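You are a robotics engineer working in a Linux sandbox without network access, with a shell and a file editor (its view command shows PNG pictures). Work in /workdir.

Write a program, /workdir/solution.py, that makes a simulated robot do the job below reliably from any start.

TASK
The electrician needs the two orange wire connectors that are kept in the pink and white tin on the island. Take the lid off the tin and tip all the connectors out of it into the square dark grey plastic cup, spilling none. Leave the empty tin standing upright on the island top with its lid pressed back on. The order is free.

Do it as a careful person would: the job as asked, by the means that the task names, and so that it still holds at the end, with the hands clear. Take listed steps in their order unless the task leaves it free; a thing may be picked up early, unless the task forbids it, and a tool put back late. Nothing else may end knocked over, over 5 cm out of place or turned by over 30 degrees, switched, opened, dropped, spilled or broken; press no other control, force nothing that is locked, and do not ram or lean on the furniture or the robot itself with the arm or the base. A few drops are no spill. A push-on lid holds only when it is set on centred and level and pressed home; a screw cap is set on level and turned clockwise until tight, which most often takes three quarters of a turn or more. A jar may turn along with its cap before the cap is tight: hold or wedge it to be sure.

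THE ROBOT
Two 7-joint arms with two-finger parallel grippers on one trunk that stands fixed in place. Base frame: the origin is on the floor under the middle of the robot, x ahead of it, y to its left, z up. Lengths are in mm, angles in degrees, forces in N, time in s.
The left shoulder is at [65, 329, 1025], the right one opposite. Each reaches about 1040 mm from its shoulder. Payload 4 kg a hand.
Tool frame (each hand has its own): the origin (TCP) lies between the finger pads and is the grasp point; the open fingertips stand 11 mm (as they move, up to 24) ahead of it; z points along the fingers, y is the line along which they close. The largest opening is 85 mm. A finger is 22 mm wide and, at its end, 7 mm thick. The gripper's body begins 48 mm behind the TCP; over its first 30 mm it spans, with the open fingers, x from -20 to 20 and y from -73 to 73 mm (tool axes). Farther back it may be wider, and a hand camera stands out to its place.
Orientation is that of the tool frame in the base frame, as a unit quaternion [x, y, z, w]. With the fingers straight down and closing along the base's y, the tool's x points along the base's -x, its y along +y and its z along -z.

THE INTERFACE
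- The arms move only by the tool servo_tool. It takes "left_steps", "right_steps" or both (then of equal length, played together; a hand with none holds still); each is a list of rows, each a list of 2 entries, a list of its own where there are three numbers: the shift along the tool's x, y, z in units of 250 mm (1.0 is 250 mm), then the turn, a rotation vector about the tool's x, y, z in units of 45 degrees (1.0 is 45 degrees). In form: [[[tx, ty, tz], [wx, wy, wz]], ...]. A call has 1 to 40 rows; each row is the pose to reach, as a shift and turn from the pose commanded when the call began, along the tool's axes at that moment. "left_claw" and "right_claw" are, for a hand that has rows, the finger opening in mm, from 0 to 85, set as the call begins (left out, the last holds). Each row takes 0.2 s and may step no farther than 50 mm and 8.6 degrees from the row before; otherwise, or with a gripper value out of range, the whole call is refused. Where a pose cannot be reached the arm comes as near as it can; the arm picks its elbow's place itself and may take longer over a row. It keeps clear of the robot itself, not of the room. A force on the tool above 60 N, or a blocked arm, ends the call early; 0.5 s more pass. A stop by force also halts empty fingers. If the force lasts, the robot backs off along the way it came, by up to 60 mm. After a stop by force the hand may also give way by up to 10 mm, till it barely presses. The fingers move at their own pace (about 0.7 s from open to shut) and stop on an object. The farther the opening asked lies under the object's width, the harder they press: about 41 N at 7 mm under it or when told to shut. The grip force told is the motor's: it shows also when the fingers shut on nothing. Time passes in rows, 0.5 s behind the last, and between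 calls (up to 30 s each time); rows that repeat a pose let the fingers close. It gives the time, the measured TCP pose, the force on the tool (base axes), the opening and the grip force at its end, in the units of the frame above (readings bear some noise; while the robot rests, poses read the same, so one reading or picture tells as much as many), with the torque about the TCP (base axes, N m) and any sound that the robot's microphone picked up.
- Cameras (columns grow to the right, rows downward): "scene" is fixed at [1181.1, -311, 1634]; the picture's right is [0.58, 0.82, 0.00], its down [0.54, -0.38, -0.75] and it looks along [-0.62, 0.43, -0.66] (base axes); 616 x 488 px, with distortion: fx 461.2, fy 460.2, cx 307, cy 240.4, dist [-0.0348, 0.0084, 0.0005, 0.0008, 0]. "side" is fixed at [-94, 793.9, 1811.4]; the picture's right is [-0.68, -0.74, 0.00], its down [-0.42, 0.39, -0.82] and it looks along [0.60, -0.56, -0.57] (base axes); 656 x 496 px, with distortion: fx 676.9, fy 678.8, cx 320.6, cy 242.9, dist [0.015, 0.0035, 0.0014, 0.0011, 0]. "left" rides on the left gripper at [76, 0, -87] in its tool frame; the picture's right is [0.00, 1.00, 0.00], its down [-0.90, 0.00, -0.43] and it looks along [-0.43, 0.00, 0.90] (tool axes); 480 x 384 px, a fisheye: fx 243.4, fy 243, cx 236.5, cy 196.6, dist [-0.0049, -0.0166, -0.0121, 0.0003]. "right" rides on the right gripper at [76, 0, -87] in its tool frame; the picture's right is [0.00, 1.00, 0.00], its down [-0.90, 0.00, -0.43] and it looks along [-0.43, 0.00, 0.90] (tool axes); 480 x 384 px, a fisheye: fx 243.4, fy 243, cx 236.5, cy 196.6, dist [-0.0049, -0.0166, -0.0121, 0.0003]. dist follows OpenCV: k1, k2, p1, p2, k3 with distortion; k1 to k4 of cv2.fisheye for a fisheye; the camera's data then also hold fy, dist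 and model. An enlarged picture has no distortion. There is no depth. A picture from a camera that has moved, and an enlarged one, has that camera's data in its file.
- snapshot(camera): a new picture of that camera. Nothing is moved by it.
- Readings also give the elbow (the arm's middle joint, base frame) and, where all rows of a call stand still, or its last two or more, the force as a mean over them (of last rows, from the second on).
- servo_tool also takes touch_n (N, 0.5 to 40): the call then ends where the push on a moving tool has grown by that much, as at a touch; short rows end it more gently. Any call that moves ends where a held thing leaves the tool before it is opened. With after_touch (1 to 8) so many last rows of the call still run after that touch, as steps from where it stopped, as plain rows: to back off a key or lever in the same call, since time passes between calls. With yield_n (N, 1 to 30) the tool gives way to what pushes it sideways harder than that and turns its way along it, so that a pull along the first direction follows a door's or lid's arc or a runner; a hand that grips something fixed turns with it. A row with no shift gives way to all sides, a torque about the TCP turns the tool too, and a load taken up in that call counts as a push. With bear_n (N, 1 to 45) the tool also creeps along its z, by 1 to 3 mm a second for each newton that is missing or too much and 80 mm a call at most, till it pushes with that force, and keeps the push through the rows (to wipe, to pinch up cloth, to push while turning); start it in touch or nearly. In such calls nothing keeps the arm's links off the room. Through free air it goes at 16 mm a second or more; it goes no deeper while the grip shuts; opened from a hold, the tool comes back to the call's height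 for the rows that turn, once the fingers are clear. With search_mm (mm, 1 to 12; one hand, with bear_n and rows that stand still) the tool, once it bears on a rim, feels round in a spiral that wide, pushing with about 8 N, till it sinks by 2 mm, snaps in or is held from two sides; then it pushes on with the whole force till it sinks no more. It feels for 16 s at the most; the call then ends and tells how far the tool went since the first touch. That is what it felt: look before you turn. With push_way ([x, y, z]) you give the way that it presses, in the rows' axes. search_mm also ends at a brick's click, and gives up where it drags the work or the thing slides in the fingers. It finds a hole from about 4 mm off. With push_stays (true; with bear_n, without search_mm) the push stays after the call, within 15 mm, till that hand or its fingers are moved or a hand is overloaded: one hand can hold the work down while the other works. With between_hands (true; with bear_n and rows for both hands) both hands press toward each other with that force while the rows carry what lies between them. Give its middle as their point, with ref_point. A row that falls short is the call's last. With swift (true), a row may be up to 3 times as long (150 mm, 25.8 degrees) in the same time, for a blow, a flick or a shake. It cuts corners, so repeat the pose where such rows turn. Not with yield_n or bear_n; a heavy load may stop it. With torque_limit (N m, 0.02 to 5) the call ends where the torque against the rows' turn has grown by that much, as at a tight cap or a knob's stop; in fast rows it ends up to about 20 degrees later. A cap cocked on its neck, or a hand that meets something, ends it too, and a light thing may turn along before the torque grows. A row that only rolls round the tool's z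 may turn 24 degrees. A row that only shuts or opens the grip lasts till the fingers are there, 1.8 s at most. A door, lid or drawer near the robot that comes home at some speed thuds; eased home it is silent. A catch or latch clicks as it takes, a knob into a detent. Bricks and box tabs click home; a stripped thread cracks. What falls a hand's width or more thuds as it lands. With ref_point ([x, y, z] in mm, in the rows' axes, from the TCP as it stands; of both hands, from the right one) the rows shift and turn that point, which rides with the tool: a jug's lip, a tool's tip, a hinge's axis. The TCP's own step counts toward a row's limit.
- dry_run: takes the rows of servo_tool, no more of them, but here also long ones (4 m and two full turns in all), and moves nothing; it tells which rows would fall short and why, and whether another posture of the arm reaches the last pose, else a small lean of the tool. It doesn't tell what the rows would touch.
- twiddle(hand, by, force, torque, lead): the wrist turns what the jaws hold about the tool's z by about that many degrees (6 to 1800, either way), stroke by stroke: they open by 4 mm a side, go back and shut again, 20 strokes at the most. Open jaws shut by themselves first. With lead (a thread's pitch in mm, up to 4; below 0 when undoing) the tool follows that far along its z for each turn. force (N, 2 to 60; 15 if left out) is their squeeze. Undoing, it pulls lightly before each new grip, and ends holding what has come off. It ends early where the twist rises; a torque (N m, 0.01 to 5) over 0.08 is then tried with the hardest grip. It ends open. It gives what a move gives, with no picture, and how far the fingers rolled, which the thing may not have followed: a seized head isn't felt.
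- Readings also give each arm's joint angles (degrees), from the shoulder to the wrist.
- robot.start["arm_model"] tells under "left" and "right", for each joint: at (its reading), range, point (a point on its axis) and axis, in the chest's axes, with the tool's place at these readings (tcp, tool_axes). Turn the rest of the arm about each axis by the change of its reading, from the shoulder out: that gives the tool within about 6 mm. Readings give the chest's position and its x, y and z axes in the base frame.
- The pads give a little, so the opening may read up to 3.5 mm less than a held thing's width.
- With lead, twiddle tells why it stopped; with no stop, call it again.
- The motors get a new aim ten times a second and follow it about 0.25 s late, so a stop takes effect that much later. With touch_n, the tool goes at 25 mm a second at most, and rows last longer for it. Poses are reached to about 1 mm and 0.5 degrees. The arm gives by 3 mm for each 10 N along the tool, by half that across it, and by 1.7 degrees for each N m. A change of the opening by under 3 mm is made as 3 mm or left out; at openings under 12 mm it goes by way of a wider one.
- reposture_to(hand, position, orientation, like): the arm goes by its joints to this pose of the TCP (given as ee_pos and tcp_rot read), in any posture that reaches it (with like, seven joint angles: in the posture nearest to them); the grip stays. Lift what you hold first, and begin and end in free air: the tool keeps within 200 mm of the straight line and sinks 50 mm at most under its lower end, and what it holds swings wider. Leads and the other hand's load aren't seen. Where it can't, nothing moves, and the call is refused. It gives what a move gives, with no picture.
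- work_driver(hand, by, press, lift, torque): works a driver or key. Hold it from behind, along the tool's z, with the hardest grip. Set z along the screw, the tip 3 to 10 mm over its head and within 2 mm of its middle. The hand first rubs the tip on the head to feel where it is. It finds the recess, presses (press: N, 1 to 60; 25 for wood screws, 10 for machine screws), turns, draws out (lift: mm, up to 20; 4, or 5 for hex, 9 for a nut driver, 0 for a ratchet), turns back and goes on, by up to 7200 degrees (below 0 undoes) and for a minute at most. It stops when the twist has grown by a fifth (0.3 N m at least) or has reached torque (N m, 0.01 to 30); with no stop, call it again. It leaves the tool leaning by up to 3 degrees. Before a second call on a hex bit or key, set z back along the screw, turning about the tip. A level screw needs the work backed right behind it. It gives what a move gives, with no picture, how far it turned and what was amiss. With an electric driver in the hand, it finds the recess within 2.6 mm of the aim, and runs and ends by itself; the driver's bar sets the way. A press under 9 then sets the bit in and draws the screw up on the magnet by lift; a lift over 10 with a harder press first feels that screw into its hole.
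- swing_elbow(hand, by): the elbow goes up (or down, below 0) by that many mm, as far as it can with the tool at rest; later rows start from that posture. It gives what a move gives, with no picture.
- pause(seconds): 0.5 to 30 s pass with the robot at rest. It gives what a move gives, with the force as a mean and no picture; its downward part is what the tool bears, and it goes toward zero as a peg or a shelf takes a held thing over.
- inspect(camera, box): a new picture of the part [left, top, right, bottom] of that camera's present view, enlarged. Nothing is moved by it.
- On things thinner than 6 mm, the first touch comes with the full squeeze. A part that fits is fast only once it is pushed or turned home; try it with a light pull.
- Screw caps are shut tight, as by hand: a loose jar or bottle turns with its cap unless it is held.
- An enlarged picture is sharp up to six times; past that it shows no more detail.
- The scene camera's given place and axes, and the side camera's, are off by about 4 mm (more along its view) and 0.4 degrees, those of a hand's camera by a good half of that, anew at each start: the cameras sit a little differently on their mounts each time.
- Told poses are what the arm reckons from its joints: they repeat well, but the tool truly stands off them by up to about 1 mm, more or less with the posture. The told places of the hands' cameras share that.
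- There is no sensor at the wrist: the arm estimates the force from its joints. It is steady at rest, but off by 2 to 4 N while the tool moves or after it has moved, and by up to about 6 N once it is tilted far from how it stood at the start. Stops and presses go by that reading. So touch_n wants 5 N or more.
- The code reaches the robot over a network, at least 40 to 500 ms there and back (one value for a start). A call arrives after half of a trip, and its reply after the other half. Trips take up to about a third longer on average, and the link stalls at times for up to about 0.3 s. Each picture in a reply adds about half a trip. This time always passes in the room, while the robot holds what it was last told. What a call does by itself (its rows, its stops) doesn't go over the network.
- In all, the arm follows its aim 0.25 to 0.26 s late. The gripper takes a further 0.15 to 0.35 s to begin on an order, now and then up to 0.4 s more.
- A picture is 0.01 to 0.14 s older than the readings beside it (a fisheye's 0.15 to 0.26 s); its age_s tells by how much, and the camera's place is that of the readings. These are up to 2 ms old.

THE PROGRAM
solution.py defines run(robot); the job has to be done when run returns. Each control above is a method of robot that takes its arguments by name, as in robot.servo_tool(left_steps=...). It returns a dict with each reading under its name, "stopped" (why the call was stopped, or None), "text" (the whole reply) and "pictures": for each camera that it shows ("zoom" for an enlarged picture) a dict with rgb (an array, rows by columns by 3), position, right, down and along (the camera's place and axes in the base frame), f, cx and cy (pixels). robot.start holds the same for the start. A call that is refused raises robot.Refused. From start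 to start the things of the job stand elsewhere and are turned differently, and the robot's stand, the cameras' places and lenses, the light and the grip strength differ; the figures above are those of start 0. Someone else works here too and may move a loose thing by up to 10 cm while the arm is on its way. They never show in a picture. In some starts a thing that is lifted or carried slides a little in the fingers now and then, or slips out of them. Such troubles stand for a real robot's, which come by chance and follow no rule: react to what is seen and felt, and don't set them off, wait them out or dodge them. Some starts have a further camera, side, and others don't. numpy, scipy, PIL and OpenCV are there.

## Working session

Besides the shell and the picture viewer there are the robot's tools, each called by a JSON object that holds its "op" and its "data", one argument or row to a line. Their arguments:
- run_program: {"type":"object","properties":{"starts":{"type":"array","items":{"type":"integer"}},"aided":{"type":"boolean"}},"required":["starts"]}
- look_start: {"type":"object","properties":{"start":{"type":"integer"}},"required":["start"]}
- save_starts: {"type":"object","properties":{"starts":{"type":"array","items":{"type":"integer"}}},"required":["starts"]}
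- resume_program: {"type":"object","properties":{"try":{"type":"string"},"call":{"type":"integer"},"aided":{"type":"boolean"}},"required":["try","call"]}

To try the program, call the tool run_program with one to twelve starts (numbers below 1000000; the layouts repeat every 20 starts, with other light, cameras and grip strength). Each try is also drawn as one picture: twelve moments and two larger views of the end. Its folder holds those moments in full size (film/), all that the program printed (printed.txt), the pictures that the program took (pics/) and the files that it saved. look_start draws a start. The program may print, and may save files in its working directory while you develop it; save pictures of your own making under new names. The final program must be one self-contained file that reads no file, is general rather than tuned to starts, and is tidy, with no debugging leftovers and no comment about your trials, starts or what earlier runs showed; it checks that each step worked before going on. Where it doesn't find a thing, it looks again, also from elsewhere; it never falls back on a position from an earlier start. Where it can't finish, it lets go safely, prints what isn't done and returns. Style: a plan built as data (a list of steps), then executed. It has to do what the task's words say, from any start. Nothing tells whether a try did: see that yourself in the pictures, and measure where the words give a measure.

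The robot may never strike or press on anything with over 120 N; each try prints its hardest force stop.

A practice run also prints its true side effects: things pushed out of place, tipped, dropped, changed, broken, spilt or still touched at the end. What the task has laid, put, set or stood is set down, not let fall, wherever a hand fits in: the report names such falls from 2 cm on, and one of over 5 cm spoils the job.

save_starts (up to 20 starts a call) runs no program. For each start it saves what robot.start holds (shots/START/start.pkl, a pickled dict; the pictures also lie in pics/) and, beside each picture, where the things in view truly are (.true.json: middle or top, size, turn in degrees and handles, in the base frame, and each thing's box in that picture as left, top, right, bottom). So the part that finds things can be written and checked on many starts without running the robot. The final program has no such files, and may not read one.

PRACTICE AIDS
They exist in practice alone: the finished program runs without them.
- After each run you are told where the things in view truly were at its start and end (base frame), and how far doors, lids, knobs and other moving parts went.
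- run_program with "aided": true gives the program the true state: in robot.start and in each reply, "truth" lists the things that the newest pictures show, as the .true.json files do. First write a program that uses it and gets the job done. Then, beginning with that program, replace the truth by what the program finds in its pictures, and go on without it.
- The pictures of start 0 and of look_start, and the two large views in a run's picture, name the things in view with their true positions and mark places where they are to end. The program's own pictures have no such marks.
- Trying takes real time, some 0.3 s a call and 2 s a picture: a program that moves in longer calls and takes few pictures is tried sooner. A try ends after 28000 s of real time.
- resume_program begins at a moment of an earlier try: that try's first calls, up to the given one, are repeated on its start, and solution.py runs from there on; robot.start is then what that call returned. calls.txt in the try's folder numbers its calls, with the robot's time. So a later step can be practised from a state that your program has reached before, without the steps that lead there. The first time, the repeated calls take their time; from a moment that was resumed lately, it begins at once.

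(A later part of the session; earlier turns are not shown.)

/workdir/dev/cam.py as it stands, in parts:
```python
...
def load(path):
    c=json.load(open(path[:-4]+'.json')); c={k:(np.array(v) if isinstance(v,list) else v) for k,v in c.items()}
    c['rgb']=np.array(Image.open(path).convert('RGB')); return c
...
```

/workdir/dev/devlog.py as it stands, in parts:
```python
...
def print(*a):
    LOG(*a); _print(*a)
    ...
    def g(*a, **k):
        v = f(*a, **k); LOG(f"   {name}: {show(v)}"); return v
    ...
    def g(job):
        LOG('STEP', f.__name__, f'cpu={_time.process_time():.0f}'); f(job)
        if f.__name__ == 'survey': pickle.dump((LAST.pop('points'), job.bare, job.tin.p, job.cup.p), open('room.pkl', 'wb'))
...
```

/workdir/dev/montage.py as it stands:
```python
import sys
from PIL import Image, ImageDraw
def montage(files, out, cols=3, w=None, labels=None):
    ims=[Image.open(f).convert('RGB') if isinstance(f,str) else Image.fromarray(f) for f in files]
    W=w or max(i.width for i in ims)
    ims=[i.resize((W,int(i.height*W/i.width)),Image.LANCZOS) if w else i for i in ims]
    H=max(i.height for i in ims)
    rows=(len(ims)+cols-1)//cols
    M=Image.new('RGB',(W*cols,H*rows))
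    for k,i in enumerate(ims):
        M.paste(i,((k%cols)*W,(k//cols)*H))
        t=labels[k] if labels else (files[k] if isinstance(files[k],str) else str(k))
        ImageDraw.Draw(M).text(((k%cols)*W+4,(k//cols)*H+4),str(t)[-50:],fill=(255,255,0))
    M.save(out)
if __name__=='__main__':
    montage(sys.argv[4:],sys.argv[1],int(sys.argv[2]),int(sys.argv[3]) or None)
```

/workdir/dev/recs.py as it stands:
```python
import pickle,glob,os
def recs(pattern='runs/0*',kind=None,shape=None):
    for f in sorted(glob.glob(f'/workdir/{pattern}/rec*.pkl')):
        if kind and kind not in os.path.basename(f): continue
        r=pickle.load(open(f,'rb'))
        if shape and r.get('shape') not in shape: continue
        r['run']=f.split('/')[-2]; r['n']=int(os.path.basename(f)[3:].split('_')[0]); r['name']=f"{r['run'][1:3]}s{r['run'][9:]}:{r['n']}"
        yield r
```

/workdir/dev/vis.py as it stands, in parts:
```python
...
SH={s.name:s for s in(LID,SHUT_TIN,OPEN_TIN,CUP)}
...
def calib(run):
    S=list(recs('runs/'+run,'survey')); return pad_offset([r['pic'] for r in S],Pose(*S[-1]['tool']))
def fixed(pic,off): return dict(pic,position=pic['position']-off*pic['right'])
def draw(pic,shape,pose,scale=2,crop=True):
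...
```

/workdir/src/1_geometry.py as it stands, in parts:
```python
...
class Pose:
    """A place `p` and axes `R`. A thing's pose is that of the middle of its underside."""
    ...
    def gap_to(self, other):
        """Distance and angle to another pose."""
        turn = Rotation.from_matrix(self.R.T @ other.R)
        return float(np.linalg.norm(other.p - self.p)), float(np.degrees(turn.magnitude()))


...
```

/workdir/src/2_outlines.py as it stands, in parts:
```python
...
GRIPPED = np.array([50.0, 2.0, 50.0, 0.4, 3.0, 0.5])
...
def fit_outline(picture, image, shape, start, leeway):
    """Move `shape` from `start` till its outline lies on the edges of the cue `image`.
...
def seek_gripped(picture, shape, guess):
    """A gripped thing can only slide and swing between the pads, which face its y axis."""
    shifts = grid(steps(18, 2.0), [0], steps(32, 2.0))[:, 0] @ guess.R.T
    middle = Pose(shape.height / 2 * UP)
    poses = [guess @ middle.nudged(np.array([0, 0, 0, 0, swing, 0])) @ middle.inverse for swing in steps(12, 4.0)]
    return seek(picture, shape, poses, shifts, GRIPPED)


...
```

{"op": "run_program", "data": {
  "starts": [100,101,107,105],
  "aided": true
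}}

```text
start 100: the program ran to its end; ended at 311 s after 151 calls; force stops 0; side effects: none; picture: runs/011_start100/film.png
truly, at the start (base frame, mm): tea tin middle [581.0, 210.0, 946.0], turned 90.0 degrees; parts cup middle [719.0, 301.0, 932.0], turned 9.0 degrees; island top top [1000.0, 0.0, 890.0], turned 90.0 degrees; lid middle [581.0, 210.0, 997.0], turned 90.0 degrees; fitting list middle [575.0, -95.0, 893.0], its own corners [[662.0, 58.0, 893.0], [448.0, 28.0, 893.0], [487.0, -248.0, 893.0], [701.0, -218.0, 893.0]], 100% lying open; clipboard middle [577.0, -113.0, 896.0], turned -172.0 degrees; first clipboard clip middle [597.0, -254.0, 908.0], turned to -0.0 degrees (shut 0.0, open 30.0)
truly, at the end (base frame, mm): tea tin middle [584.0, 211.0, 946.0], turned 90.0 degrees; parts cup middle [719.0, 301.0, 932.0], turned 9.0 degrees; wire connector middle [723.0, 312.0, 900.0], turned 17.0 degrees; wire connector middle [742.0, 319.0, 900.0], turned 115.0 degrees; island top top [1000.0, 0.0, 890.0], turned 90.0 degrees; lid middle [584.0, 211.0, 997.0], turned 90.0 degrees; glue bottle middle [688.0, 428.0, 982.0], turned 55.0 degrees; first clipboard clip middle [597.0, -254.0, 908.0], turned to -0.0 degrees (shut 0.0, open 30.0); clipboard middle [577.0, -113.0, 896.0], turned -172.0 degrees; fitting list middle [575.0, -95.0, 893.0], its own corners [[662.0, 58.0, 893.0], [448.0, 28.0, 893.0], [487.0, -248.0, 893.0], [701.0, -218.0, 893.0]], 100% lying open; tape measure middle [793.0, 439.0, 929.0], turned 80.0 degrees; island pan unit upper drawer middle [648.0, 273.0, 775.0], slid to 0.0 (shut 0.0, open 454.0)
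truly, parts that move: first clipboard clip turns from 0 (shut) to 30 (open) degrees: -0 at the start, -0 to -0 on the way, -0 at the end; island pan unit upper drawer slides from 0 (shut) to 454 (open) mm: 0 at the start, 0 to 0 on the way, 0 at the end; yellow tape measure hook slides from 0 (shut) to 75 (open) mm: -0 at the start, -0 to -0 on the way, -0 at the end; island pan unit centre drawer slides from 0 (shut) to 454 (open) mm: 0 at the start, 0 to 0 on the way, 0 at the end; red tape measure hook slides from 0 (shut) to 75 (open) mm: -0 at the start, -0 to -0 on the way, -0 at the end
Could not tip the connectors into the cup: stopped in row 26 (left hand): the arm was blocked (upper arm on something outside); the commanded pose is now the measured one
Done: the connectors are in the cup and the empty tin stands shut.

start 101: the program ran to its end; ended at 252 s after 121 calls; force stops 0; side effects: none; picture: runs/011_start101/film.png
truly, at the start (base frame, mm): tea tin middle [630.0, 202.0, 946.0], turned 90.0 degrees; parts cup middle [814.0, 169.0, 932.0], turned 46.0 degrees; island top top [1000.0, -50.0, 890.0], turned 90.0 degrees; fitting list middle [575.0, -145.0, 893.0], its own corners [[662.0, 8.0, 893.0], [448.0, -22.0, 893.0], [487.0, -298.0, 893.0], [701.0, -268.0, 893.0]], 100% lying open; clipboard middle [577.0, -163.0, 896.0], turned -172.0 degrees; lid middle [630.0, 202.0, 997.0], turned 90.0 degrees
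truly, at the end (base frame, mm): tea tin middle [631.0, 204.0, 946.0], turned 91.0 degrees; parts cup middle [814.0, 169.0, 932.0], turned 46.0 degrees; wire connector middle [788.0, 151.0, 900.0], turned 41.0 degrees; wire connector middle [802.0, 168.0, 900.0], turned -93.0 degrees; island top top [1000.0, -50.0, 890.0], turned 90.0 degrees; lid middle [631.0, 204.0, 997.0], turned 90.0 degrees; glue bottle middle [688.0, 378.0, 982.0], turned 55.0 degrees; first clipboard clip middle [597.0, -304.0, 908.0], turned to -0.0 degrees (shut 0.0, open 30.0); tape measure middle [793.0, 389.0, 929.0], turned 80.0 degrees; clipboard middle [577.0, -163.0, 896.0], turned -172.0 degrees; fitting list middle [575.0, -145.0, 893.0], its own corners [[662.0, 8.0, 893.0], [448.0, -22.0, 893.0], [487.0, -298.0, 893.0], [701.0, -268.0, 893.0]], 100% lying open; island pan unit upper drawer middle [648.0, 223.0, 775.0], slid to 0.0 (shut 0.0, open 454.0)
truly, parts that move: first clipboard clip turns from 0 (shut) to 30 (open) degrees: -0 at the start, -0 to -0 on the way, -0 at the end; island pan unit upper drawer slides from 0 (shut) to 454 (open) mm: 0 at the start, 0 to 0 on the way, 0 at the end; yellow tape measure hook slides from 0 (shut) to 75 (open) mm: -0 at the start, -0 to -0 on the way, -0 at the end; island pan unit centre drawer slides from 0 (shut) to 454 (open) mm: 0 at the start, 0 to 0 on the way, 0 at the end
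Done: the connectors are in the cup and the empty tin stands shut.

start 107: the program ran to its end; ended at 252 s after 123 calls; force stops 0; side effects: none; picture: runs/011_start107/film.png
truly, at the start (base frame, mm): tea tin middle [573.0, -277.0, 946.0], turned 45.0 degrees; parts cup middle [723.0, -514.0, 932.0], turned -8.0 degrees; island top top [742.0, -743.0, 890.0], turned 45.0 degrees; lid middle [573.0, -277.0, 997.0], turned 45.0 degrees; fitting list middle [375.0, -509.0, 893.0], its own corners [[545.0, -463.0, 893.0], [372.0, -333.0, 893.0], [204.0, -555.0, 893.0], [377.0, -685.0, 893.0]], 100% lying open; clipboard middle [364.0, -523.0, 896.0], turned 143.0 degrees; first clipboard clip middle [278.0, -637.0, 908.0], turned to -0.0 degrees (shut 0.0, open 30.0)
truly, at the end (base frame, mm): tea tin middle [573.0, -277.0, 946.0], turned 45.0 degrees; parts cup middle [723.0, -514.0, 932.0], turned -8.0 degrees; wire connector middle [746.0, -526.0, 900.0], turned -70.0 degrees; island top top [742.0, -743.0, 890.0], turned 45.0 degrees; lid middle [573.0, -277.0, 997.0], turned 45.0 degrees; glue bottle middle [824.0, -220.0, 982.0], turned 10.0 degrees; fitting list middle [375.0, -509.0, 893.0], its own corners [[545.0, -463.0, 893.0], [372.0, -333.0, 893.0], [204.0, -555.0, 893.0], [377.0, -685.0, 893.0]], 100% lying open
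truly, parts that move: first clipboard clip turns from 0 (shut) to 30 (open) degrees: -0 at the start, -0 to -0 on the way, -0 at the end; red tape measure hook slides from 0 (shut) to 75 (open) mm: -0 at the start, -0 to -0 on the way, -0 at the end; island pan unit upper drawer slides from 0 (shut) to 454 (open) mm: 0 at the start, 0 to 0 on the way, 0 at the end; island pan unit centre drawer slides from 0 (shut) to 454 (open) mm: 0 at the start, 0 to 0 on the way, 0 at the end; yellow tape measure hook slides from 0 (shut) to 75 (open) mm: -0 at the start, -0 to -0 on the way, -0 at the end; island cutlery unit upper drawer slides from 0 (shut) to 454 (open) mm: 0 at the start, 0 to 0 on the way, 0 at the end; island cutlery unit third drawer slides from 0 (shut) to 454 (open) mm: 0 at the start, 0 to 0 on the way, 0 at the end
Done: the connectors are in the cup and the empty tin stands shut.

start 105: the program ran to its end; ended at 336 s after 207 calls; force stops 0; side effects: none; picture: runs/011_start105/film.png
truly, at the start (base frame, mm): tea tin middle [630.0, 302.0, 946.0], turned 90.0 degrees; parts cup middle [780.0, 180.0, 932.0], turned -141.0 degrees; island top top [1000.0, 0.0, 890.0], turned 90.0 degrees; fitting list middle [575.0, -95.0, 893.0], its own corners [[662.0, 58.0, 893.0], [448.0, 28.0, 893.0], [487.0, -248.0, 893.0], [701.0, -218.0, 893.0]], 100% lying open; clipboard middle [577.0, -113.0, 896.0], turned -172.0 degrees; lid middle [630.0, 302.0, 997.0], turned 90.0 degrees; first clipboard clip middle [597.0, -254.0, 908.0], turned to -0.0 degrees (shut 0.0, open 30.0)
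truly, at the end (base frame, mm): tea tin middle [630.0, 303.0, 946.0], turned 91.0 degrees; parts cup middle [780.0, 180.0, 932.0], turned -141.0 degrees; wire connector middle [758.0, 194.0, 900.0], turned -163.0 degrees; wire connector middle [813.0, 189.0, 900.0], turned 123.0 degrees; island top top [1000.0, 0.0, 890.0], turned 90.0 degrees; lid middle [634.0, 389.0, 927.0], turned -173.0 degrees; first clipboard clip middle [597.0, -254.0, 908.0], turned to -0.0 degrees (shut 0.0, open 30.0); glue bottle middle [688.0, 428.0, 982.0], turned 55.0 degrees; clipboard middle [577.0, -113.0, 896.0], turned -172.0 degrees; fitting list middle [575.0, -95.0, 893.0], its own corners [[662.0, 58.0, 893.0], [448.0, 28.0, 893.0], [487.0, -248.0, 893.0], [701.0, -218.0, 893.0]], 100% lying open; tape measure middle [793.0, 439.0, 929.0], turned 80.0 degrees; island pan unit upper drawer middle [648.0, 273.0, 775.0], slid to 0.0 (shut 0.0, open 454.0)
truly, parts that move: first clipboard clip turns from 0 (shut) to 30 (open) degrees: -0 at the start, -0 to -0 on the way, -0 at the end; red tape measure hook slides from 0 (shut) to 75 (open) mm: -0 at the start, -0 to -0 on the way, -0 at the end; island pan unit upper drawer slides from 0 (shut) to 454 (open) mm: 0 at the start, 0 to 0 on the way, 0 at the end; island pan unit centre drawer slides from 0 (shut) to 454 (open) mm: 0 at the start, 0 to 0 on the way, 0 at the end; island linen unit upper drawer slides from 0 (shut) to 454 (open) mm: 0 at the start, 0 to 0 on the way, 0 at the end
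Could not press the lid home: the shut tin is not where it was
Could not find the tin and its lid: the lid was not found
Could not find the tin and its lid: the lid was not found
Could not find the tin and its lid: the lid was not found
Could not find the tin and its lid: the lid was not found
Could not find the tin and its lid: the lid was not found
Could not find the tin and its lid: the lid was not found
Not done: find the tin and its lid; set the lid on the empty tin; press the lid home
```

```bash
cd /workdir && cat > dev/lg.sh <<'E'
#!/bin/sh
# lg.sh RUN FROM_PATTERN NLINES
grep -A"${3:-40}" -m1 "$2" /workdir/runs/$1/log.txt | sed 's/ cup\[[^ ]*//; s/left_//g; s/right_//g; s/stopped in row/row/; s/; the commanded.*measured one//' | cut -c1-${4:-230}
E
chmod +x dev/lg.sh; dev/lg.sh 011_start105 "STEP take_lid" 62
```

```text
STEP take_lid cpu=14
   take_lid cost 6.5 of 4
  #88 173.0 ser l  p=[556.2,440.9,1051.2] F=[1.0,0.6,0.2] M=[-0.18,-0.11,-0.05] w=85.2 q=[5,29,31,69,-15,85,-67]   | tin[630,303,946]y91t0 tor[813,189,900]y123t98 lid[556,438,899]y91t0
   rec20 locate lid: [556.7,440.7,890.0] y0.8 q=1.00 moved=[0.5,0.1] err=[0.7,2.7] -0.2
  #91 175.3 ser l  p=[557.0,441.2,955.7] F=[0.1,0.1,0.4] M=[-0.03,0.1,0.2] w=85.2 q=[5,33,30,82,-16,70,-64]   | tin[630,303,946]y91t0 lid[556,438,899]y91t0
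   rec21 locate lid: [557.1,440.2,890.2] y90.8 q=1.00 moved=[0.4,-0.5] err=[1.1,2.2] -0.2
  #94 177.3 ser l  p=[557.4,440.2,927.0] F=[1.4,-0.3,0.9] M=[0.02,0.15,0.17] w=85.2 q=[5,34,29,85,-18,65,-64]   | tin[630,303,946]y91t0 lid[556,438,899]y91t0
  #95 180.0 ser l {'touch_n': 8} p=[557.2,440.2,900.9] F=[0.9,1.6,0.6] M=[-0.26,0.1,0.27] w=85.2 q=[5,36,28,87,-19,61,-63]   | tin[630,303,946]y91t0 lid[556,438,899]y91t0
  #96 182.2 ser l {'claw': 72.0} p=[557.7,440.5,902.8] F=[1.3,1.5,3.2] M=[-0.24,0.08,0.14] w=81.6 q=[5,36,28,87,-18,62,-63]   | tin[630,303,946]y91t0 lid[557,439,899]y91t0
   rec22 in_hand lid: change=[0.2,-0.9,0.2] [0.1,-0.4,-0.0] tool_in_thing=[0.1,0.4,12.6]
  #98 185.4 ser l  p=[555.9,440.4,1051.0] F=[-0.8,0.4,0.2] M=[-0.05,-0.23,-0.02] w=81.6 q=[4,29,30,70,-15,84,-67]   | tin[630,303,946]y91t0 lid[556,438,1048]y91t1
   rec23 in_hand lid: change=[-0.2,-0.6,0.4] [0.1,-0.1,-0.1] tool_in_thing=[0.4,1.0,12.3]
STEP set_lid_on cpu=15
  #100 188.7 ser l  p=[633.6,226.0,1050.4] F=[-0.3,1.0,0.2] M=[-0.13,0.0,0.07] w=81.6 q=[21,41,27,49,-17,94,-91]   | tin[630,303,946]y91t0 lid[634,224,1047]y90t0
   rec24 locate open tin: [630.5,304.8,891.6] y90.3 q=1.00 moved=[-2.5,2.0] err=[0.5,1.8] -0.7
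  #102 190.9 ser l  p=[629.2,305.5,1045.7] F=[1.6,1.5,-0.1] M=[-0.24,0.05,-0.03] w=81.6 q=[14,38,27,54,-17,91,-83]   | tin[630,303,946]y91t0 tor[813,189,900]y123t98 lid[629,303,1042]y91t0
   rec25 in_hand lid: change=[-21.8,1.2,-15.8] [0.1,-1.6,0.0] tool_in_thing=[22.9,-0.3,27.4]
  #104 192.8 ser l  p=[630.3,328.1,1040.4] F=[-1.2,-0.4,0.6] M=[0.11,-0.31,0.1] w=81.6 q=[11,38,26,55,-18,90,-80]   | tin[630,303,946]y91t0 lid[630,326,1037]y90t2
  #105 196.9 ser l {'touch_n': 6.0} p=[630.8,327.0,1015.3] F=[0.4,0.8,1.9] M=[0.09,0.1,0.36] w=81.6 q=[11,39,26,59,-18,86,-80] row 17 (left hand): the force on the tool changed by as much as was asked; the commanded pose now l  | 
  #106 199.2 ser l {'claw': 85.0} p=[630.8,327.0,1015.3] F=[0.3,0.5,0.9] M=[0.1,0.11,0.35] w=85.2 q=[11,39,26,59,-18,86,-80]   | tin[630,303,946]y91t0 lid[634,389,927]y-173t124
  #107 201.5 ser l  p=[630.9,327.1,1070.2] F=[-0.7,-0.6,0.3] M=[0.11,-0.1,-0.22] w=85.2 q=[10,38,26,49,-18,95,-81]   | tin[630,303,946]y91t0 lid[634,389,927]y-173t124
STEP press_lid cpu=15
  #108 202.8 ser l  p=[630.3,304.8,1053.5] F=[-0.5,-0.2,0.8] M=[0.0,-0.14,0.01] w=85.2 q=[14,39,27,52,-16,92,-83]   | tin[630,303,946]y91t0 lid[634,389,927]y-173t124
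   rec26 locate shut tin: NONE
Could not press the lid home: the shut tin is not where it was
STEP put_back cpu=16
STEP lower_in_place cpu=16
STEP clear_worker cpu=16
  #110 205.3 ser l  p=[601.8,311.1,1207.3] F=[-0.7,0.5,0.2] M=[-0.07,-0.2,0.08] w=85.2 q=[14,23,27,52,-16,93,-83]   | tin[630,303,946]y91t0 lid[634,389,927]y-173t124
STEP clear_helper cpu=16
STEP take_stock cpu=16
   look_down cost 0.3 of 1
  #111 209.4 ser l  p=[589.8,306.6,1102.5] F=[0.2,-0.6,1.9] M=[0.15,-0.06,0.22] w=85.2 q=[9,15,10,82,-4,64,4]   | tin[630,303,946]y91t0 lid[634,389,927]y-173t124
   rec27 locate open tin: [632.9,302.6,890.1] y0.7 q=1.00 moved=[2.4,-2.2] err=[2.9,-0.4] -0.3
   look_down cost 0.0 of 1
  #113 211.4 ser l  p=[591.0,304.5,1102.2] F=[0.3,0.2,1.9] M=[-0.05,-0.02,0.11] w=85.2 q=[10,16,10,81,-4,64,4]   | tin[630,303,946]y91t0 tor[813,189,900]y123t98 lid[634,389,927]y-173t124
   rec28 locate lid: NONE
   look_down cost 0.1 of 1
  #116 214.3 ser l  p=[741.3,304.4,1102.2] F=[-1.9,-0.2,2.0] M=[-0.15,-0.26,0.21] w=85.2 q=[6,38,10,45,-7,77,4]   | tin[630,303,946]y91t0 tor[813,189,900]y123t98 lid[634,389,927]y-173t124
   rec29 locate lid: NONE
   look_down cost 0.6 of 1
  #118 217.9 ser l  p=[637.1,438.1,1102.6] F=[0.0,0.0,1.6] M=[0.0,-0.06,0.08] w=85.2 q=[-2,24,15,70,-8,68,6]   | tin[630,303,946]y91t0 tor[758,194,900]y-163t98 tor[813,189,900]y123t98 lid[634,389,927]y-173t124
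   rec30 locate lid: NONE
   look_down cost 0.1 of 1
  #120 220.9 ser l  p=[470.9,384.6,1101.1] F=[0.1,-1.1,0.5] M=[0.15,-0.02,0.13] w=85.2 q=[4,-1,12,100,0,60,0]   | tin[630,303,946]y91t0 lid[634,389,927]y-173t124
   rec31 locate lid: NONE
   look_down cost 0.0 of 1
  #123 223.9 ser l  p=[470.9,225.1,1103.0] F=[-1.9,1.1,1.4] M=[-0.29,-0.19,0.06] w=85.2 q=[14,1,0,98,0,60,1]   | tin[630,303,946]y91t0 lid[634,389,927]y-173t124
   rec32 locate lid: NONE
   look_down cost 0.1 of 1
  #125 226.7 ser l  p=[639.4,170.8,1101.7] F=[-0.8,-0.4,0.6] M=[-0.05,-0.33,0.11] w=85.2 q=[15,26,1,67,-1,68,1]   | tin[630,303,946]y91t0 tor[813,189,900]y123t98 lid[634,389,927]y-173t124
   rec33 locate lid: NONE
Could not find the tin and its lid: the lid was not found
STEP put_back cpu=19
STEP lower_in_place cpu=19
STEP clear_worker cpu=19
  #127 229.0 ser l  p=[617.2,178.7,1205.5] F=[0.1,-0.4,2.2] M=[0.09,-0.08,0.2] w=85.2 q=[15,15,0,67,0,68,1]   | tin[630,303,946]y91t0 tor[758,194,900]y-163t98 tor[813,189,900]y123t98 lid[634,389,927]y-173t124
STEP clear_helper cpu=19
STEP take_stock cpu=19
   look_down cost 0.0 of 1
  #128 230.9 ser l  p=[591.5,304.3,1102.0] F=[-0.4,-0.5,1.7] M=[-0.02,0.0,0.14] w=85.2 q=[6,16,5,81,-3,63,3]   | tin[630,303,946]y91t0 tor[758,194,900]y-163t98 tor[813,189,900]y123t98 lid[634,389,927]y-173t124
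   rec34 locate open tin: [633.1,302.4,890.2] y90.7 q=1.00 moved=[0.2,-0.2] err=[3.1,-0.6] -0.3
   look_down cost 0.0 of 1
```

```bash
cd /workdir && grep -B14 -A8 "Could not" runs/011_start100/log.txt | cut -c1-260; for s in 100 101 107 105; do echo; grep -E "cost|pad_off|raised|bare|pink|orange" runs/011_start$s/log.txt | grep -v look_down | tr -s ' \n' ' '; grep -E "^STEP" runs/011_start$s/log.txt | tail -1; done
```

```text
   rec10 locate open tin: [580.7,210.4,890.2] y-0.1 q=0.98 moved=[0.3,-0.7] err=[-0.3,0.4] -0.1
  #61 113.8 ser l  p=[568.7,210.1,1034.6] F=[-2.1,3.7,-0.6] M=[-0.13,0.05,-0.38] w=85.3 q=[90,35,94,131,62,-26,-88]   | tin[581,210,946]y90t0 cup[719,301,932]y9t0 tor[593,210,906]y90t0 tor[569,210,906]y90t0 lid[550,418,899]y90t0
   rec11 locate open tin: [580.7,210.7,890.0] y0.1 q=0.98 moved=[0.1,0.3] err=[-0.3,0.7] 0.1
  #63 115.4 ser l  p=[568.5,210.6,1033.2] F=[-0.5,3.4,0.4] M=[-0.14,0.23,-0.36] w=85.3 q=[90,35,94,131,62,-25,-88]   | tin[581,210,946]y90t0 cup[719,301,932]y9t0 tor[593,210,906]y90t0 tor[569,210,906]y90t0 lid[550,418,899]y90t0
  #64 120.0 ser l {'touch_n': 8} p=[569.3,210.9,946.1] F=[-0.3,0.2,1.2] M=[0.06,0.36,0.02] w=85.3 q=[79,54,87,138,45,-45,-82]   | tin[581,210,946]y90t0 cup[719,301,932]y9t0 tor[593,210,906]y90t0 tor[569,210,906]y90t0 lid[550,418,899]y90t0
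  #65 122.1 ser l {'left_claw': 64.0} p=[569.3,210.5,946.5] F=[-0.2,1.0,2.9] M=[-0.11,0.47,-0.18] w=73.7 q=[79,54,87,138,44,-45,-83]   | tin[581,212,946]y91t0 cup[719,301,932]y9t0 tor[593,212,906]y91t0 tor[569,211,906]y91t0 lid[550,418,899]y90t0
   rec12 in_hand open tin: change=[-2.0,-0.3,1.5] [0.1,0.9,0.1] tool_in_thing=[-10.3,0.1,54.8]
STEP empty_tin cpu=14
  #67 126.5 ser l  p=[570.5,209.9,1164.3] F=[0.3,2.5,-2.3] M=[-0.13,0.21,-0.23] w=73.7 q=[148,6,131,115,43,17,-55]   | tin[582,210,1163]y90t1 cup[719,301,932]y9t0 tor[595,209,1123]y90t1 tor[571,209,1123]y90t1 lid[550,418,899]y90t0
   rec13 in_hand open tin: change=[-0.5,0.5,0.2] [0.0,0.2,0.1] tool_in_thing=[-10.0,-0.3,54.6]
  #69 134.8 ser l  p=[731.4,210.4,1082.2] F=[-0.4,3.3,-3.2] M=[-0.26,0.08,-0.25] w=73.7 q=[165,-31,137,79,43,45,-117]   | tin[738,217,1073]y165t59 cup[719,301,932]y9t0 tor[749,201,1026]y134t68 tor[734,198,1027]y174t68 lid[550,418,899]y90t0
   rec14 in_hand open tin: change=[1.7,-0.1,0.3] [-0.1,-0.5,0.1] tool_in_thing=[-11.2,-0.2,54.4]
   rec15 locate cup: [718.8,302.1,892.7] y8.7 q=0.68 moved=[0.4,-0.7] err=[-0.2,1.1] -0.3
  #72 143.7 ser l  p=[746.7,268.5,1089.0] F=[1.8,5.6,-4.1] M=[0.03,0.3,-0.62] w=73.7 q=[159,-101,40,110,156,102,-175] stopped in row 26 (left hand): the arm was blocked (upper arm on something outside); the commanded pose is now  | tin[755,274,1080]y-112t111 c
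Could not tip the connectors into the cup: stopped in row 26 (left hand): the arm was blocked (upper arm on something outside); the commanded pose is now the measured one
STEP put_back cpu=14
  #73 152.4 ser l  p=[570.1,210.7,1164.3] F=[-0.8,2.4,-1.7] M=[-0.04,0.42,-0.22] w=73.7 q=[143,-53,57,115,101,97,-85]  thud,thud | tin[585,212,1163]y90t2 cup[719,301,932]y9t0 tor[723,312,900]y17t98 tor[742,319,900]y115t98 lid[550,418,899]y90t0
   rec16 in_hand open tin: change=[3.5,0.6,-1.4] [0.0,-1.0,0.1] tool_in_thing=[-13.8,-0.7,56.1]
  #75 155.3 ser l  p=[566.8,209.0,1006.0] F=[-0.3,4.3,0.1] M=[-0.22,0.63,-0.4] w=73.7 q=[150,-64,76,134,116,97,-106]   | tin[582,210,1004]y90t1 cup[719,301,932]y9t0 lid[550,418,899]y90t0
  #76 159.4 ser l {'touch_n': 6.0} p=[566.9,210.4,948.8] F=[-0.8,3.8,1.1] M=[-0.21,0.57,-0.41] w=73.7 q=[152,-70,85,138,126,99,-111] stopped in row 17 (left hand): the force on the tool changed by as much as was asked; the commanded pose now l  | tin[582,211,9
  #77 161.5 ser l {'left_claw': 85.0} p=[566.9,210.4,948.7] F=[-0.5,3.5,1.9] M=[-0.19,0.46,-0.37] w=85.3 q=[152,-70,85,138,126,99,-111]   | tin[582,211,946]y90t0 cup[719,301,932]y9t0 lid[550,418,899]y90t0
  #78 165.1 ser l  p=[566.8,210.8,1048.6] F=[-0.3,1.1,0.4] M=[-0.07,0.21,-0.11] w=85.3 q=[147,-60,70,130,110,96,-100]   | tin[582,211,946]y90t0 cup[719,301,932]y9t0 lid[550,418,899]y90t0
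STEP lower_in_place cpu=14

 pink_places: ['[578.0,210.0]', '[698.0,84.0]'] pad_offset: 2.98 raised_points: 4597 raised_points: 6727 raised_points: 5409 bare_places: 82 steady_tin cost -1.3 of 4 lay_lid_down cost 8.5 of 24 pour cost 7.4 face -0 dip 33.0 az -3 side 1 h 1110.0 pour cost 7.3 face -0 dip 33.0 az -3 side 1 h 1110.0 orange_share: 0.0 orange_share: 0.0698 take_lid cost 5.8 of 4 STEP clear_worker cpu=20

 pink_places: ['[620.0,204.0]', '[746.0,198.0]', '[212.0,-828.0]'] pad_offset: -0.23 raised_points: 5578 raised_points: 7123 raised_points: 7540 bare_places: 46 steady_tin cost -1.3 of 4 lay_lid_down cost 8.4 of 27 pour cost 0.0 face 0 dip 25.0 az -12 side -1 h 1020.0 orange_share: 0.0 orange_share: 0.0346 take_lid cost 5.7 of 4 STEP clear_worker cpu=17

 pink_places: ['[572.0,-276.0]', '[728.0,-462.0]', '[398.0,372.0]'] pad_offset: 0.0 raised_points: 5397 raised_points: 5649 raised_points: 10090 bare_places: 80 steady_tin cost 3.0 of 2 lay_lid_down cost 9.3 of 3 pour cost 0.0 face 44 dip 25.0 az -16 side -1 h 1020.0 orange_share: 0.0 orange_share: 0.0486 take_lid cost 0.6 of 4 STEP clear_worker cpu=16

 pink_places: ['[626.0,300.0]', '[746.0,408.0]', '[422.0,-588.0]'] pad_offset: -0.15 raised_points: 5658 raised_points: 3895 raised_points: 9033 bare_places: 86 steady_tin cost 13.8 of 4 lay_lid_down cost 7.9 of 45 pour cost 1.0 face 1 dip 33.0 az -12 side -1 h 1020.0 orange_share: 0.0 orange_share: 0.0571 take_lid cost 6.5 of 4 STEP clear_helper cpu=33
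```

```bash
cd /workdir && cat > dev/qs.sh <<'E'
#!/bin/sh
grep -E "^STEP|Could| (ser|rep) " /workdir/runs/$1/log.txt | sed -E 's/^ *(#[0-9]+ )?([0-9.]+) (ser|rep) (.) .*p=(\[[^]]*\]).*q=(\[[^]]*\]).*/\3\4\5\6/; s/\.[0-9]//g; s/ cpu=.*//' | sed -n "/$2/,/$3/p" | tr '\n' ' '; echo
E
chmod +x dev/qs.sh; dev/qs.sh 011_start100 spot_tin take_lid; echo; dev/qs.sh 009_start20 take_tin take_lid; python - <<'E'
import pickle,numpy as np
s=pickle.load(open('/workdir/shots/0/start.pkl','rb')); m=s['arm_model']['left']; print(m['range']); print(np.round(m['axis'],2).tolist(), m['point'])
E
```

```text
STEP spot_tin serr[437,-268,1230][-12,7,25,94,-59,102,110] serl[516,214,1223][42,10,37,67,-8,86,19] serl[538,219,1221][41,12,39,66,-11,84,9] STEP survey serl[499,336,1216][40,-8,35,89,8,65,-6] serl[444,335,1216][42,-16,28,95,15,68,-15] serl[472,386,1217][42,-13,41,92,9,66,-2] serl[649,191,1215][36,20,37,63,-18,69,12] serl[595,204,1215][42,11,37,74,-11,66,9] serl[636,246,1214][31,16,37,68,-19,68,18] serl[449,131,1217][50,-6,21,90,3,64,-2] serl[400,156,1216][53,-14,18,95,8,66,-7] serl[451,188,1217][52,-10,29,92,2,65,6] STEP take_stock serl[541,221,1102][41,11,35,89,-9,62,8] STEP steady_tin serl[580,210,1094][37,37,54,56,-29,99,-84] serr[581,58,1116][14,38,8,83,-85,78,119] serr[581,128,966][20,52,5,85,-94,70,136] serr[580,206,946][26,57,3,79,-99,64,134] serr[580,206,946][26,57,3,79,-99,64,134] STEP pull_lid serl[580,210,1024][39,38,53,68,-30,87,-82] serl[580,211,998][40,40,54,71,-31,84,-80] serl[580,212,999][40,39,54,71,-31,84,-80] serl[580,212,1024][39,38,54,68,-30,88,-81] serl[580,212,1044][39,38,54,65,-30,91,-82] STEP lay_lid_down serl[549,418,935][20,38,52,87,-31,70,-53] serl[550,419,902][19,40,50,90,-33,66,-52] serl[550,419,902][19,40,50,90,-33,66,-52] serl[550,419,932][19,38,51,87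,-31,70,-53] serl[549,419,1045][19,32,53,74,-25,86,-59] STEP release_tin serr[580,206,946][26,57,3,79,-99,64,134] serr[581,128,967][19,52,4,86,-94,70,136] serr[580,58,1116][14,38,8,83,-85,78,119] serr[437,-268,1229][-11,0,24,101,-59,92,104] STEP take_tin serl[671,297,1102][20,29,32,64,-19,71,12] serl[540,221,1101][35,10,28,89,-8,62,8] serl[568,211,1076][99,21,94,126,75,-8,-95] serl[568,210,1034][90,35,94,131,62,-26,-88] serl[568,210,1033][90,35,94,131,62,-25,-88] serl[569,210,946][79,54,87,138,45,-45,-82] serl[569,210,946][79,54,87,138,44,-45,-83] STEP empty_tin serl[570,209,1164][148,6,131,115,43,17,-55] serl[731,210,1082][165,-31,137,79,43,45,-117] serl[746,268,1089][159,-101,40,110,156,102,-175] Could not tip the connectors into the cup: stopped in row 26 (left hand): the arm was blocked (upper arm on something outside); the commanded pose is now the measured one STEP put_back serl[570,210,1164][143,-53,57,115,101,97,-85] serl[566,209,1006][150,-64,76,134,116,97,-106] serl[566,210,948][152,-70,85,138,126,99,-111] serl[566,210,948][152,-70,85,138,126,99,-111] serl[566,210,1048][147,-60,70,130,110,96,-100] STEP lower_in_place STEP clear_worker serl[528,184,1204][147,-35,70,129,111,96,-100] STEP clear_helper STEP take_stock repl[513,225,1202][18,-2,5,88,1,62,0] serl[540,219,1102][12,10,0,88,0,61,1] serl[509,412,1102][-2,6,10,94,-2,61,2] STEP take_tin serl[677,303,1102][5,28,5,62,-3,70,2] serl[541,221,1101][13,10,0,88,0,61,0] serl[569,211,1075][33,4,9,125,101,20,-116] serl[571,212,1034][34,10,10,129,123,23,-140] serl[569,211,1033][35,9,11,129,121,23,-138] serl[570,211,945][21,24,-6,136,142,41,-163] serl[571,211,946][21,24,-6,136,142,41,-163] STEP empty_tin serl[570,210,1164][27,-2,1,114,61,26,-73] serl[732,211,1082][19,26,9,78,3,38,-92] serl[720,291,1077][-5,37,-12,124,-1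,-72,-146] serl[720,291,1077][-5,37,-12,124,-1,-72,-146] serl[731,209,1083][23,26,16,78,-3,38,-87] STEP stand_tin serl[569,212,1165][28,-3,3,114,58,25,-70] serl[572,211,1004][19,15,-7,132,131,32,-149] serl[571,210,946][14,26,-15,136,141,46,-160] serl[571,210,946][14,26,-15,136,141,46,-160] serl[571,210,1046][16,9,-10,129,118,27,-134] STEP check_cup serl[677,305,1101][-9,29,-20,62,11,70,-6] serl[540,219,1102][-7,12,-24,87,7,62,-6] STEP take_lid 

STEP take_tin serl[663,303,1084][13,33,22,56,-13,81,8] serl[525,223,1112][26,13,17,80,-5,74,5] serl[572,209,1075][43,7,18,132,-50,-29,32] serl[572,210,1035][39,13,14,136,-37,-37,17] serl[571,209,1034][40,14,15,136,-38,-37,17] serl[571,210,945][34,30,10,141,-26,-55,-1] serl[571,210,945][34,30,10,141,-26,-55,-1] STEP empty_tin serl[572,210,1075][43,7,18,132,-50,-29,32] serl[786,238,1081][25,50,12,35,-153,-78,40] serl[730,295,1076][63,62,66,89,-129,-36,-91] serl[730,295,1075][63,62,66,89,-129,-36,-91] serl[786,238,1081][24,50,9,36,-150,-78,39] STEP stand_tin serl[571,211,1076][37,6,12,132,-50,-30,33] serl[571,209,974][29,24,3,140,-31,-50,8] serl[572,211,945][29,30,2,141,-29,-57,4] serl[572,211,945][29,30,2,141,-29,-57,4] serl[571,210,1045][33,12,7,135,-43,-36,24] STEP count_connectors serl[663,304,1084][10,33,15,56,-9,80,6] serl[526,223,1111][20,13,10,80,-3,74,4] STEP take_lid 
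[[-175.0, 175.0], [-126.0, 126.0], [-175.0, 175.0], [2.0, 145.0], [-175.0, 175.0], [-117.0, 117.0], [-175.0, 175.0]]
[[0.0, 0.0, -1.0], [0.99, -0.15, 0.0], [0.02, 0.14, 0.99], [0.6, 0.79, -0.13], [0.77, -0.54, 0.33], [0.58, 0.82, -0.01], [-0.0, -0.01, -1.0]] [[60.0, 330.0, -128.4], [65.3, 329.2, 0.0], [76.2, 358.3, 208.2], [77.0, 383.3, 417.2], [234.4, 265.6, 486.6], [316.3, 208.1, 521.5], [315.9, 206.1, 354.1]]
```

```bash
cd /workdir && cat > dev/show.py <<'E'
from vis import *
ims=[];lab=[]
for a in sys.argv[1:]:
    run,n=a.split(':'); r=pickle.load(open(glob.glob(f'/workdir/runs/{run}/rec{int(n):02d}_*')[0],'rb'))
    pic=fixed(r['pic'],r['offset']); S=SH[r['shape']]
    if r['found']:
        P=Pose(*r['found']); P=Pose(*r['tool'])@P if r['kind']=='inhand' else P
        ims.append(draw(pic,S,P,2,False))
    else: ims.append(pic['rgb'])
    lab.append(a+' '+r['shape'])
montage(ims,'/workdir/dev/m1.png',min(3,len(ims)),520,lab)
E
python dev/show.py 011_start105:23 011_start105:24 011_start105:25 011_start105:27 011_start105:30 011_start101:25
```

```text
(no output)
```

View /workdir/dev/m1.png

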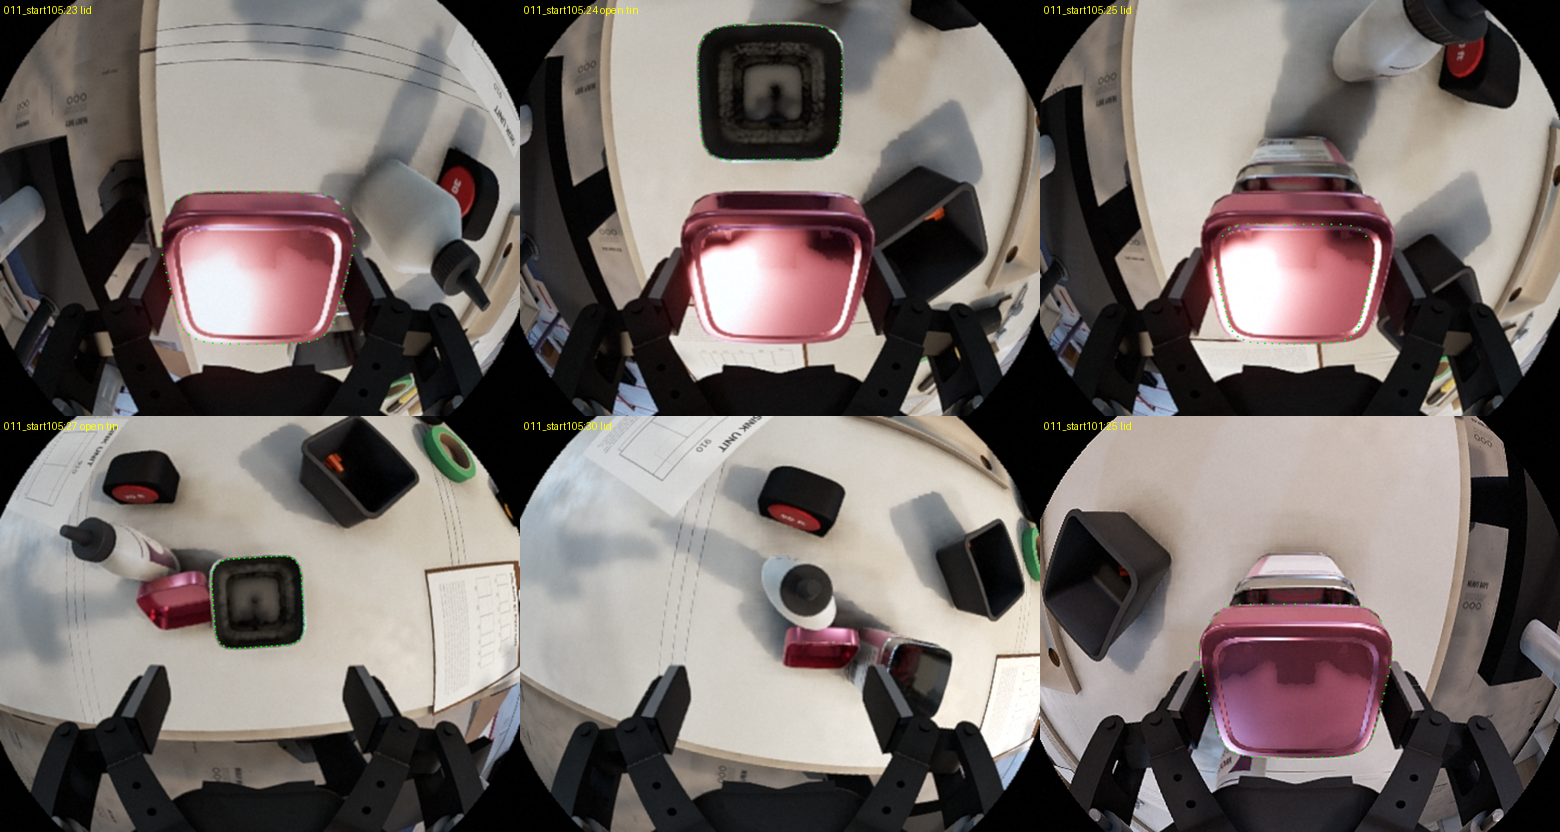

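```bash
cd /workdir && cat > dev/t16.py <<'E'
from vis import *
import warnings; warnings.simplefilter('ignore')
for run in sorted(glob.glob('runs/0*')):
    if run[5:8] in('010',) or run[5:8]<'008' or (len(sys.argv)>1 and run[5:8]<sys.argv[1]): continue
    off=calib(run[5:]) if run[5:8]<'010' else None; o=[]
    for r in recs(run,'inhand'):
        pic=fixed(r['pic'],r.get('offset',off)); S=SH[r['shape']]; g=Pose(*r['tool'])@Pose(*r['grip'])
        a=fit_outline(pic,S.cue(pic['rgb']),S,g,GRIPPED); b=seek_gripped(pic,S,g)
        o.append(f"{r['shape'][0]}{r['n']}:{a.quality*100:.0f}/{g.gap_to(a.pose)[0]:.0f}|{b.quality*100:.0f}/{g.gap_to(b.pose)[0]:.0f}")
    print(run[5:],' '.join(o))
E
python dev/t16.py; grep locate runs/011_start107/log.txt | sed 's/.*locate //; s/:.*q=/ /; s/moved.*err//' | tr '\n' ';'
```

```text
008_start21 l13:92/3|93/3 o18:93/6|93/6 o19:97/4|97/4 o21:90/3|97/2 o23:87/4|88/3 o24:95/4|95/4 l30:92/3|92/3 l31:92/3|92/3 l33:90/2|92/2
008_start27 l13:92/2|92/2 o18:100/2|100/2 o19:98/2|100/2 o21:98/3|97/3 o23:83/3|88/2 o24:100/2|100/2 l30:95/2|95/2 l31:93/2|93/2 l33:92/2|93/2
009_start20 l13:93/1|92/1 o18:95/2|97/2 o19:88/2|88/2 o20:87/2|87/2 o21:85/1|85/1 o22:90/2|92/2 l28:100/2|100/2 l29:98/2|98/1 l31:93/2|93/2
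009_start25 l13:92/2|92/2 o18:93/2|95/2 o19:57/11|95/6 o20:90/5|90/5 o21:88/7|93/8 o22:37/3|93/12 l28:97/1|97/1 l29:95/1|95/1 l31:93/2|93/2
009_start33 l13:90/1|88/1 o18:93/2|93/2 o19:93/2|93/2 o20:88/5|88/5 o21:88/4|88/4 o22:93/4|97/3 l28:92/2|92/2 l29:92/2|92/2 l31:88/2|88/2
009_start36 l13:98/2|98/2 o18:80/1|80/1 o19:85/1|85/1 o20:87/3|87/3 o21:87/2|87/2 o22:85/1|90/2 l28:95/1|95/1 l29:95/1|95/1 l31:90/1|90/1
009_start38 l13:73/3|92/5 o18:95/7|95/7 o19:92/5|90/5 o20:95/2|95/2 o21:97/3|97/3 o22:97/7|90/6 l28:98/5|97/5 l29:65/3|95/4 l31:95/2|97/2
009_start43 l13:93/2|92/2 o18:95/3|98/2 o19:90/3|90/3 o20:85/3|85/3 o21:87/2|87/2 o22:25/0|95/14 l28:95/1|93/1 l29:73/4|68/2 l31:95/2|95/2
011_start100 l7:92/2|92/2 o12:100/2|100/2 o13:85/1|85/1 o14:90/2|90/2 o16:87/4|87/4 o23:100/2|100/2 o24:95/0|95/0 o25:67/3|90/2 o27:92/0|92/0 o28:93/2|93/2 l33:98/1|98/1 l34:92/1|92/1 l36:98/0|98/0
011_start101 l7:98/2|97/2 o12:88/4|88/4 o13:12/4|88/42 o14:98/5|98/5 o16:93/1|75/7 o17:83/5|83/5 l22:95/1|100/2 l23:95/1|98/1 l25:97/1|97/1
011_start105 l7:92/0|92/0 o12:97/2|97/2 o13:95/1|97/1 o14:95/0|80/4 o16:90/3|95/4 o17:95/2|95/2 l22:100/1|100/1 l23:88/1|88/1 l25:65/5|73/27
011_start107 l7:88/4|88/4 o12:93/3|93/3 o13:98/0|98/0 o14:98/2|98/2 o16:93/0|93/0 o17:95/2|98/3 l22:97/5|98/5 l23:93/0|93/0 l25:90/0|90/0
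shut tin 0.93 =[-0.4,-1.0] 0.0;shut tin 0.97 =[-0.5,-1.2] 0.0;shut tin 0.95 =[1.3,-2.2] -0.0;shut tin 0.95 =[1.3,-2.3] -0.1;shut tin 0.95 =[1.3,-2.3] -0.1;shut tin 0.93 =[1.2,-2.6] -0.4;cup 1.00 =[0.4,-1.1] -0.1;open tin 1.00 =[-0.1,-1.1] -0.5;open tin 0.95 =[-2.7,-4.3] 0.4;open tin 0.98 =[-2.8,-4.4] -0.2;cup 0.73 =[-3.2,-2.9] -0.1;cup 1.00 =[0.0,-1.3] -0.0;open tin 1.00 =[-0.5,-1.5] -0.3;lid 1.00 =[0.0,-1.9] -0.3;lid 1.00 =[0.5,-2.6] -0.2;open tin 1.00 =[1.1,-3.3] -0.2;shut tin 0.98 =[1.0,-3.1] -0.0;shut tin 1.00 =[1.0,-2.7] -0.2;
```

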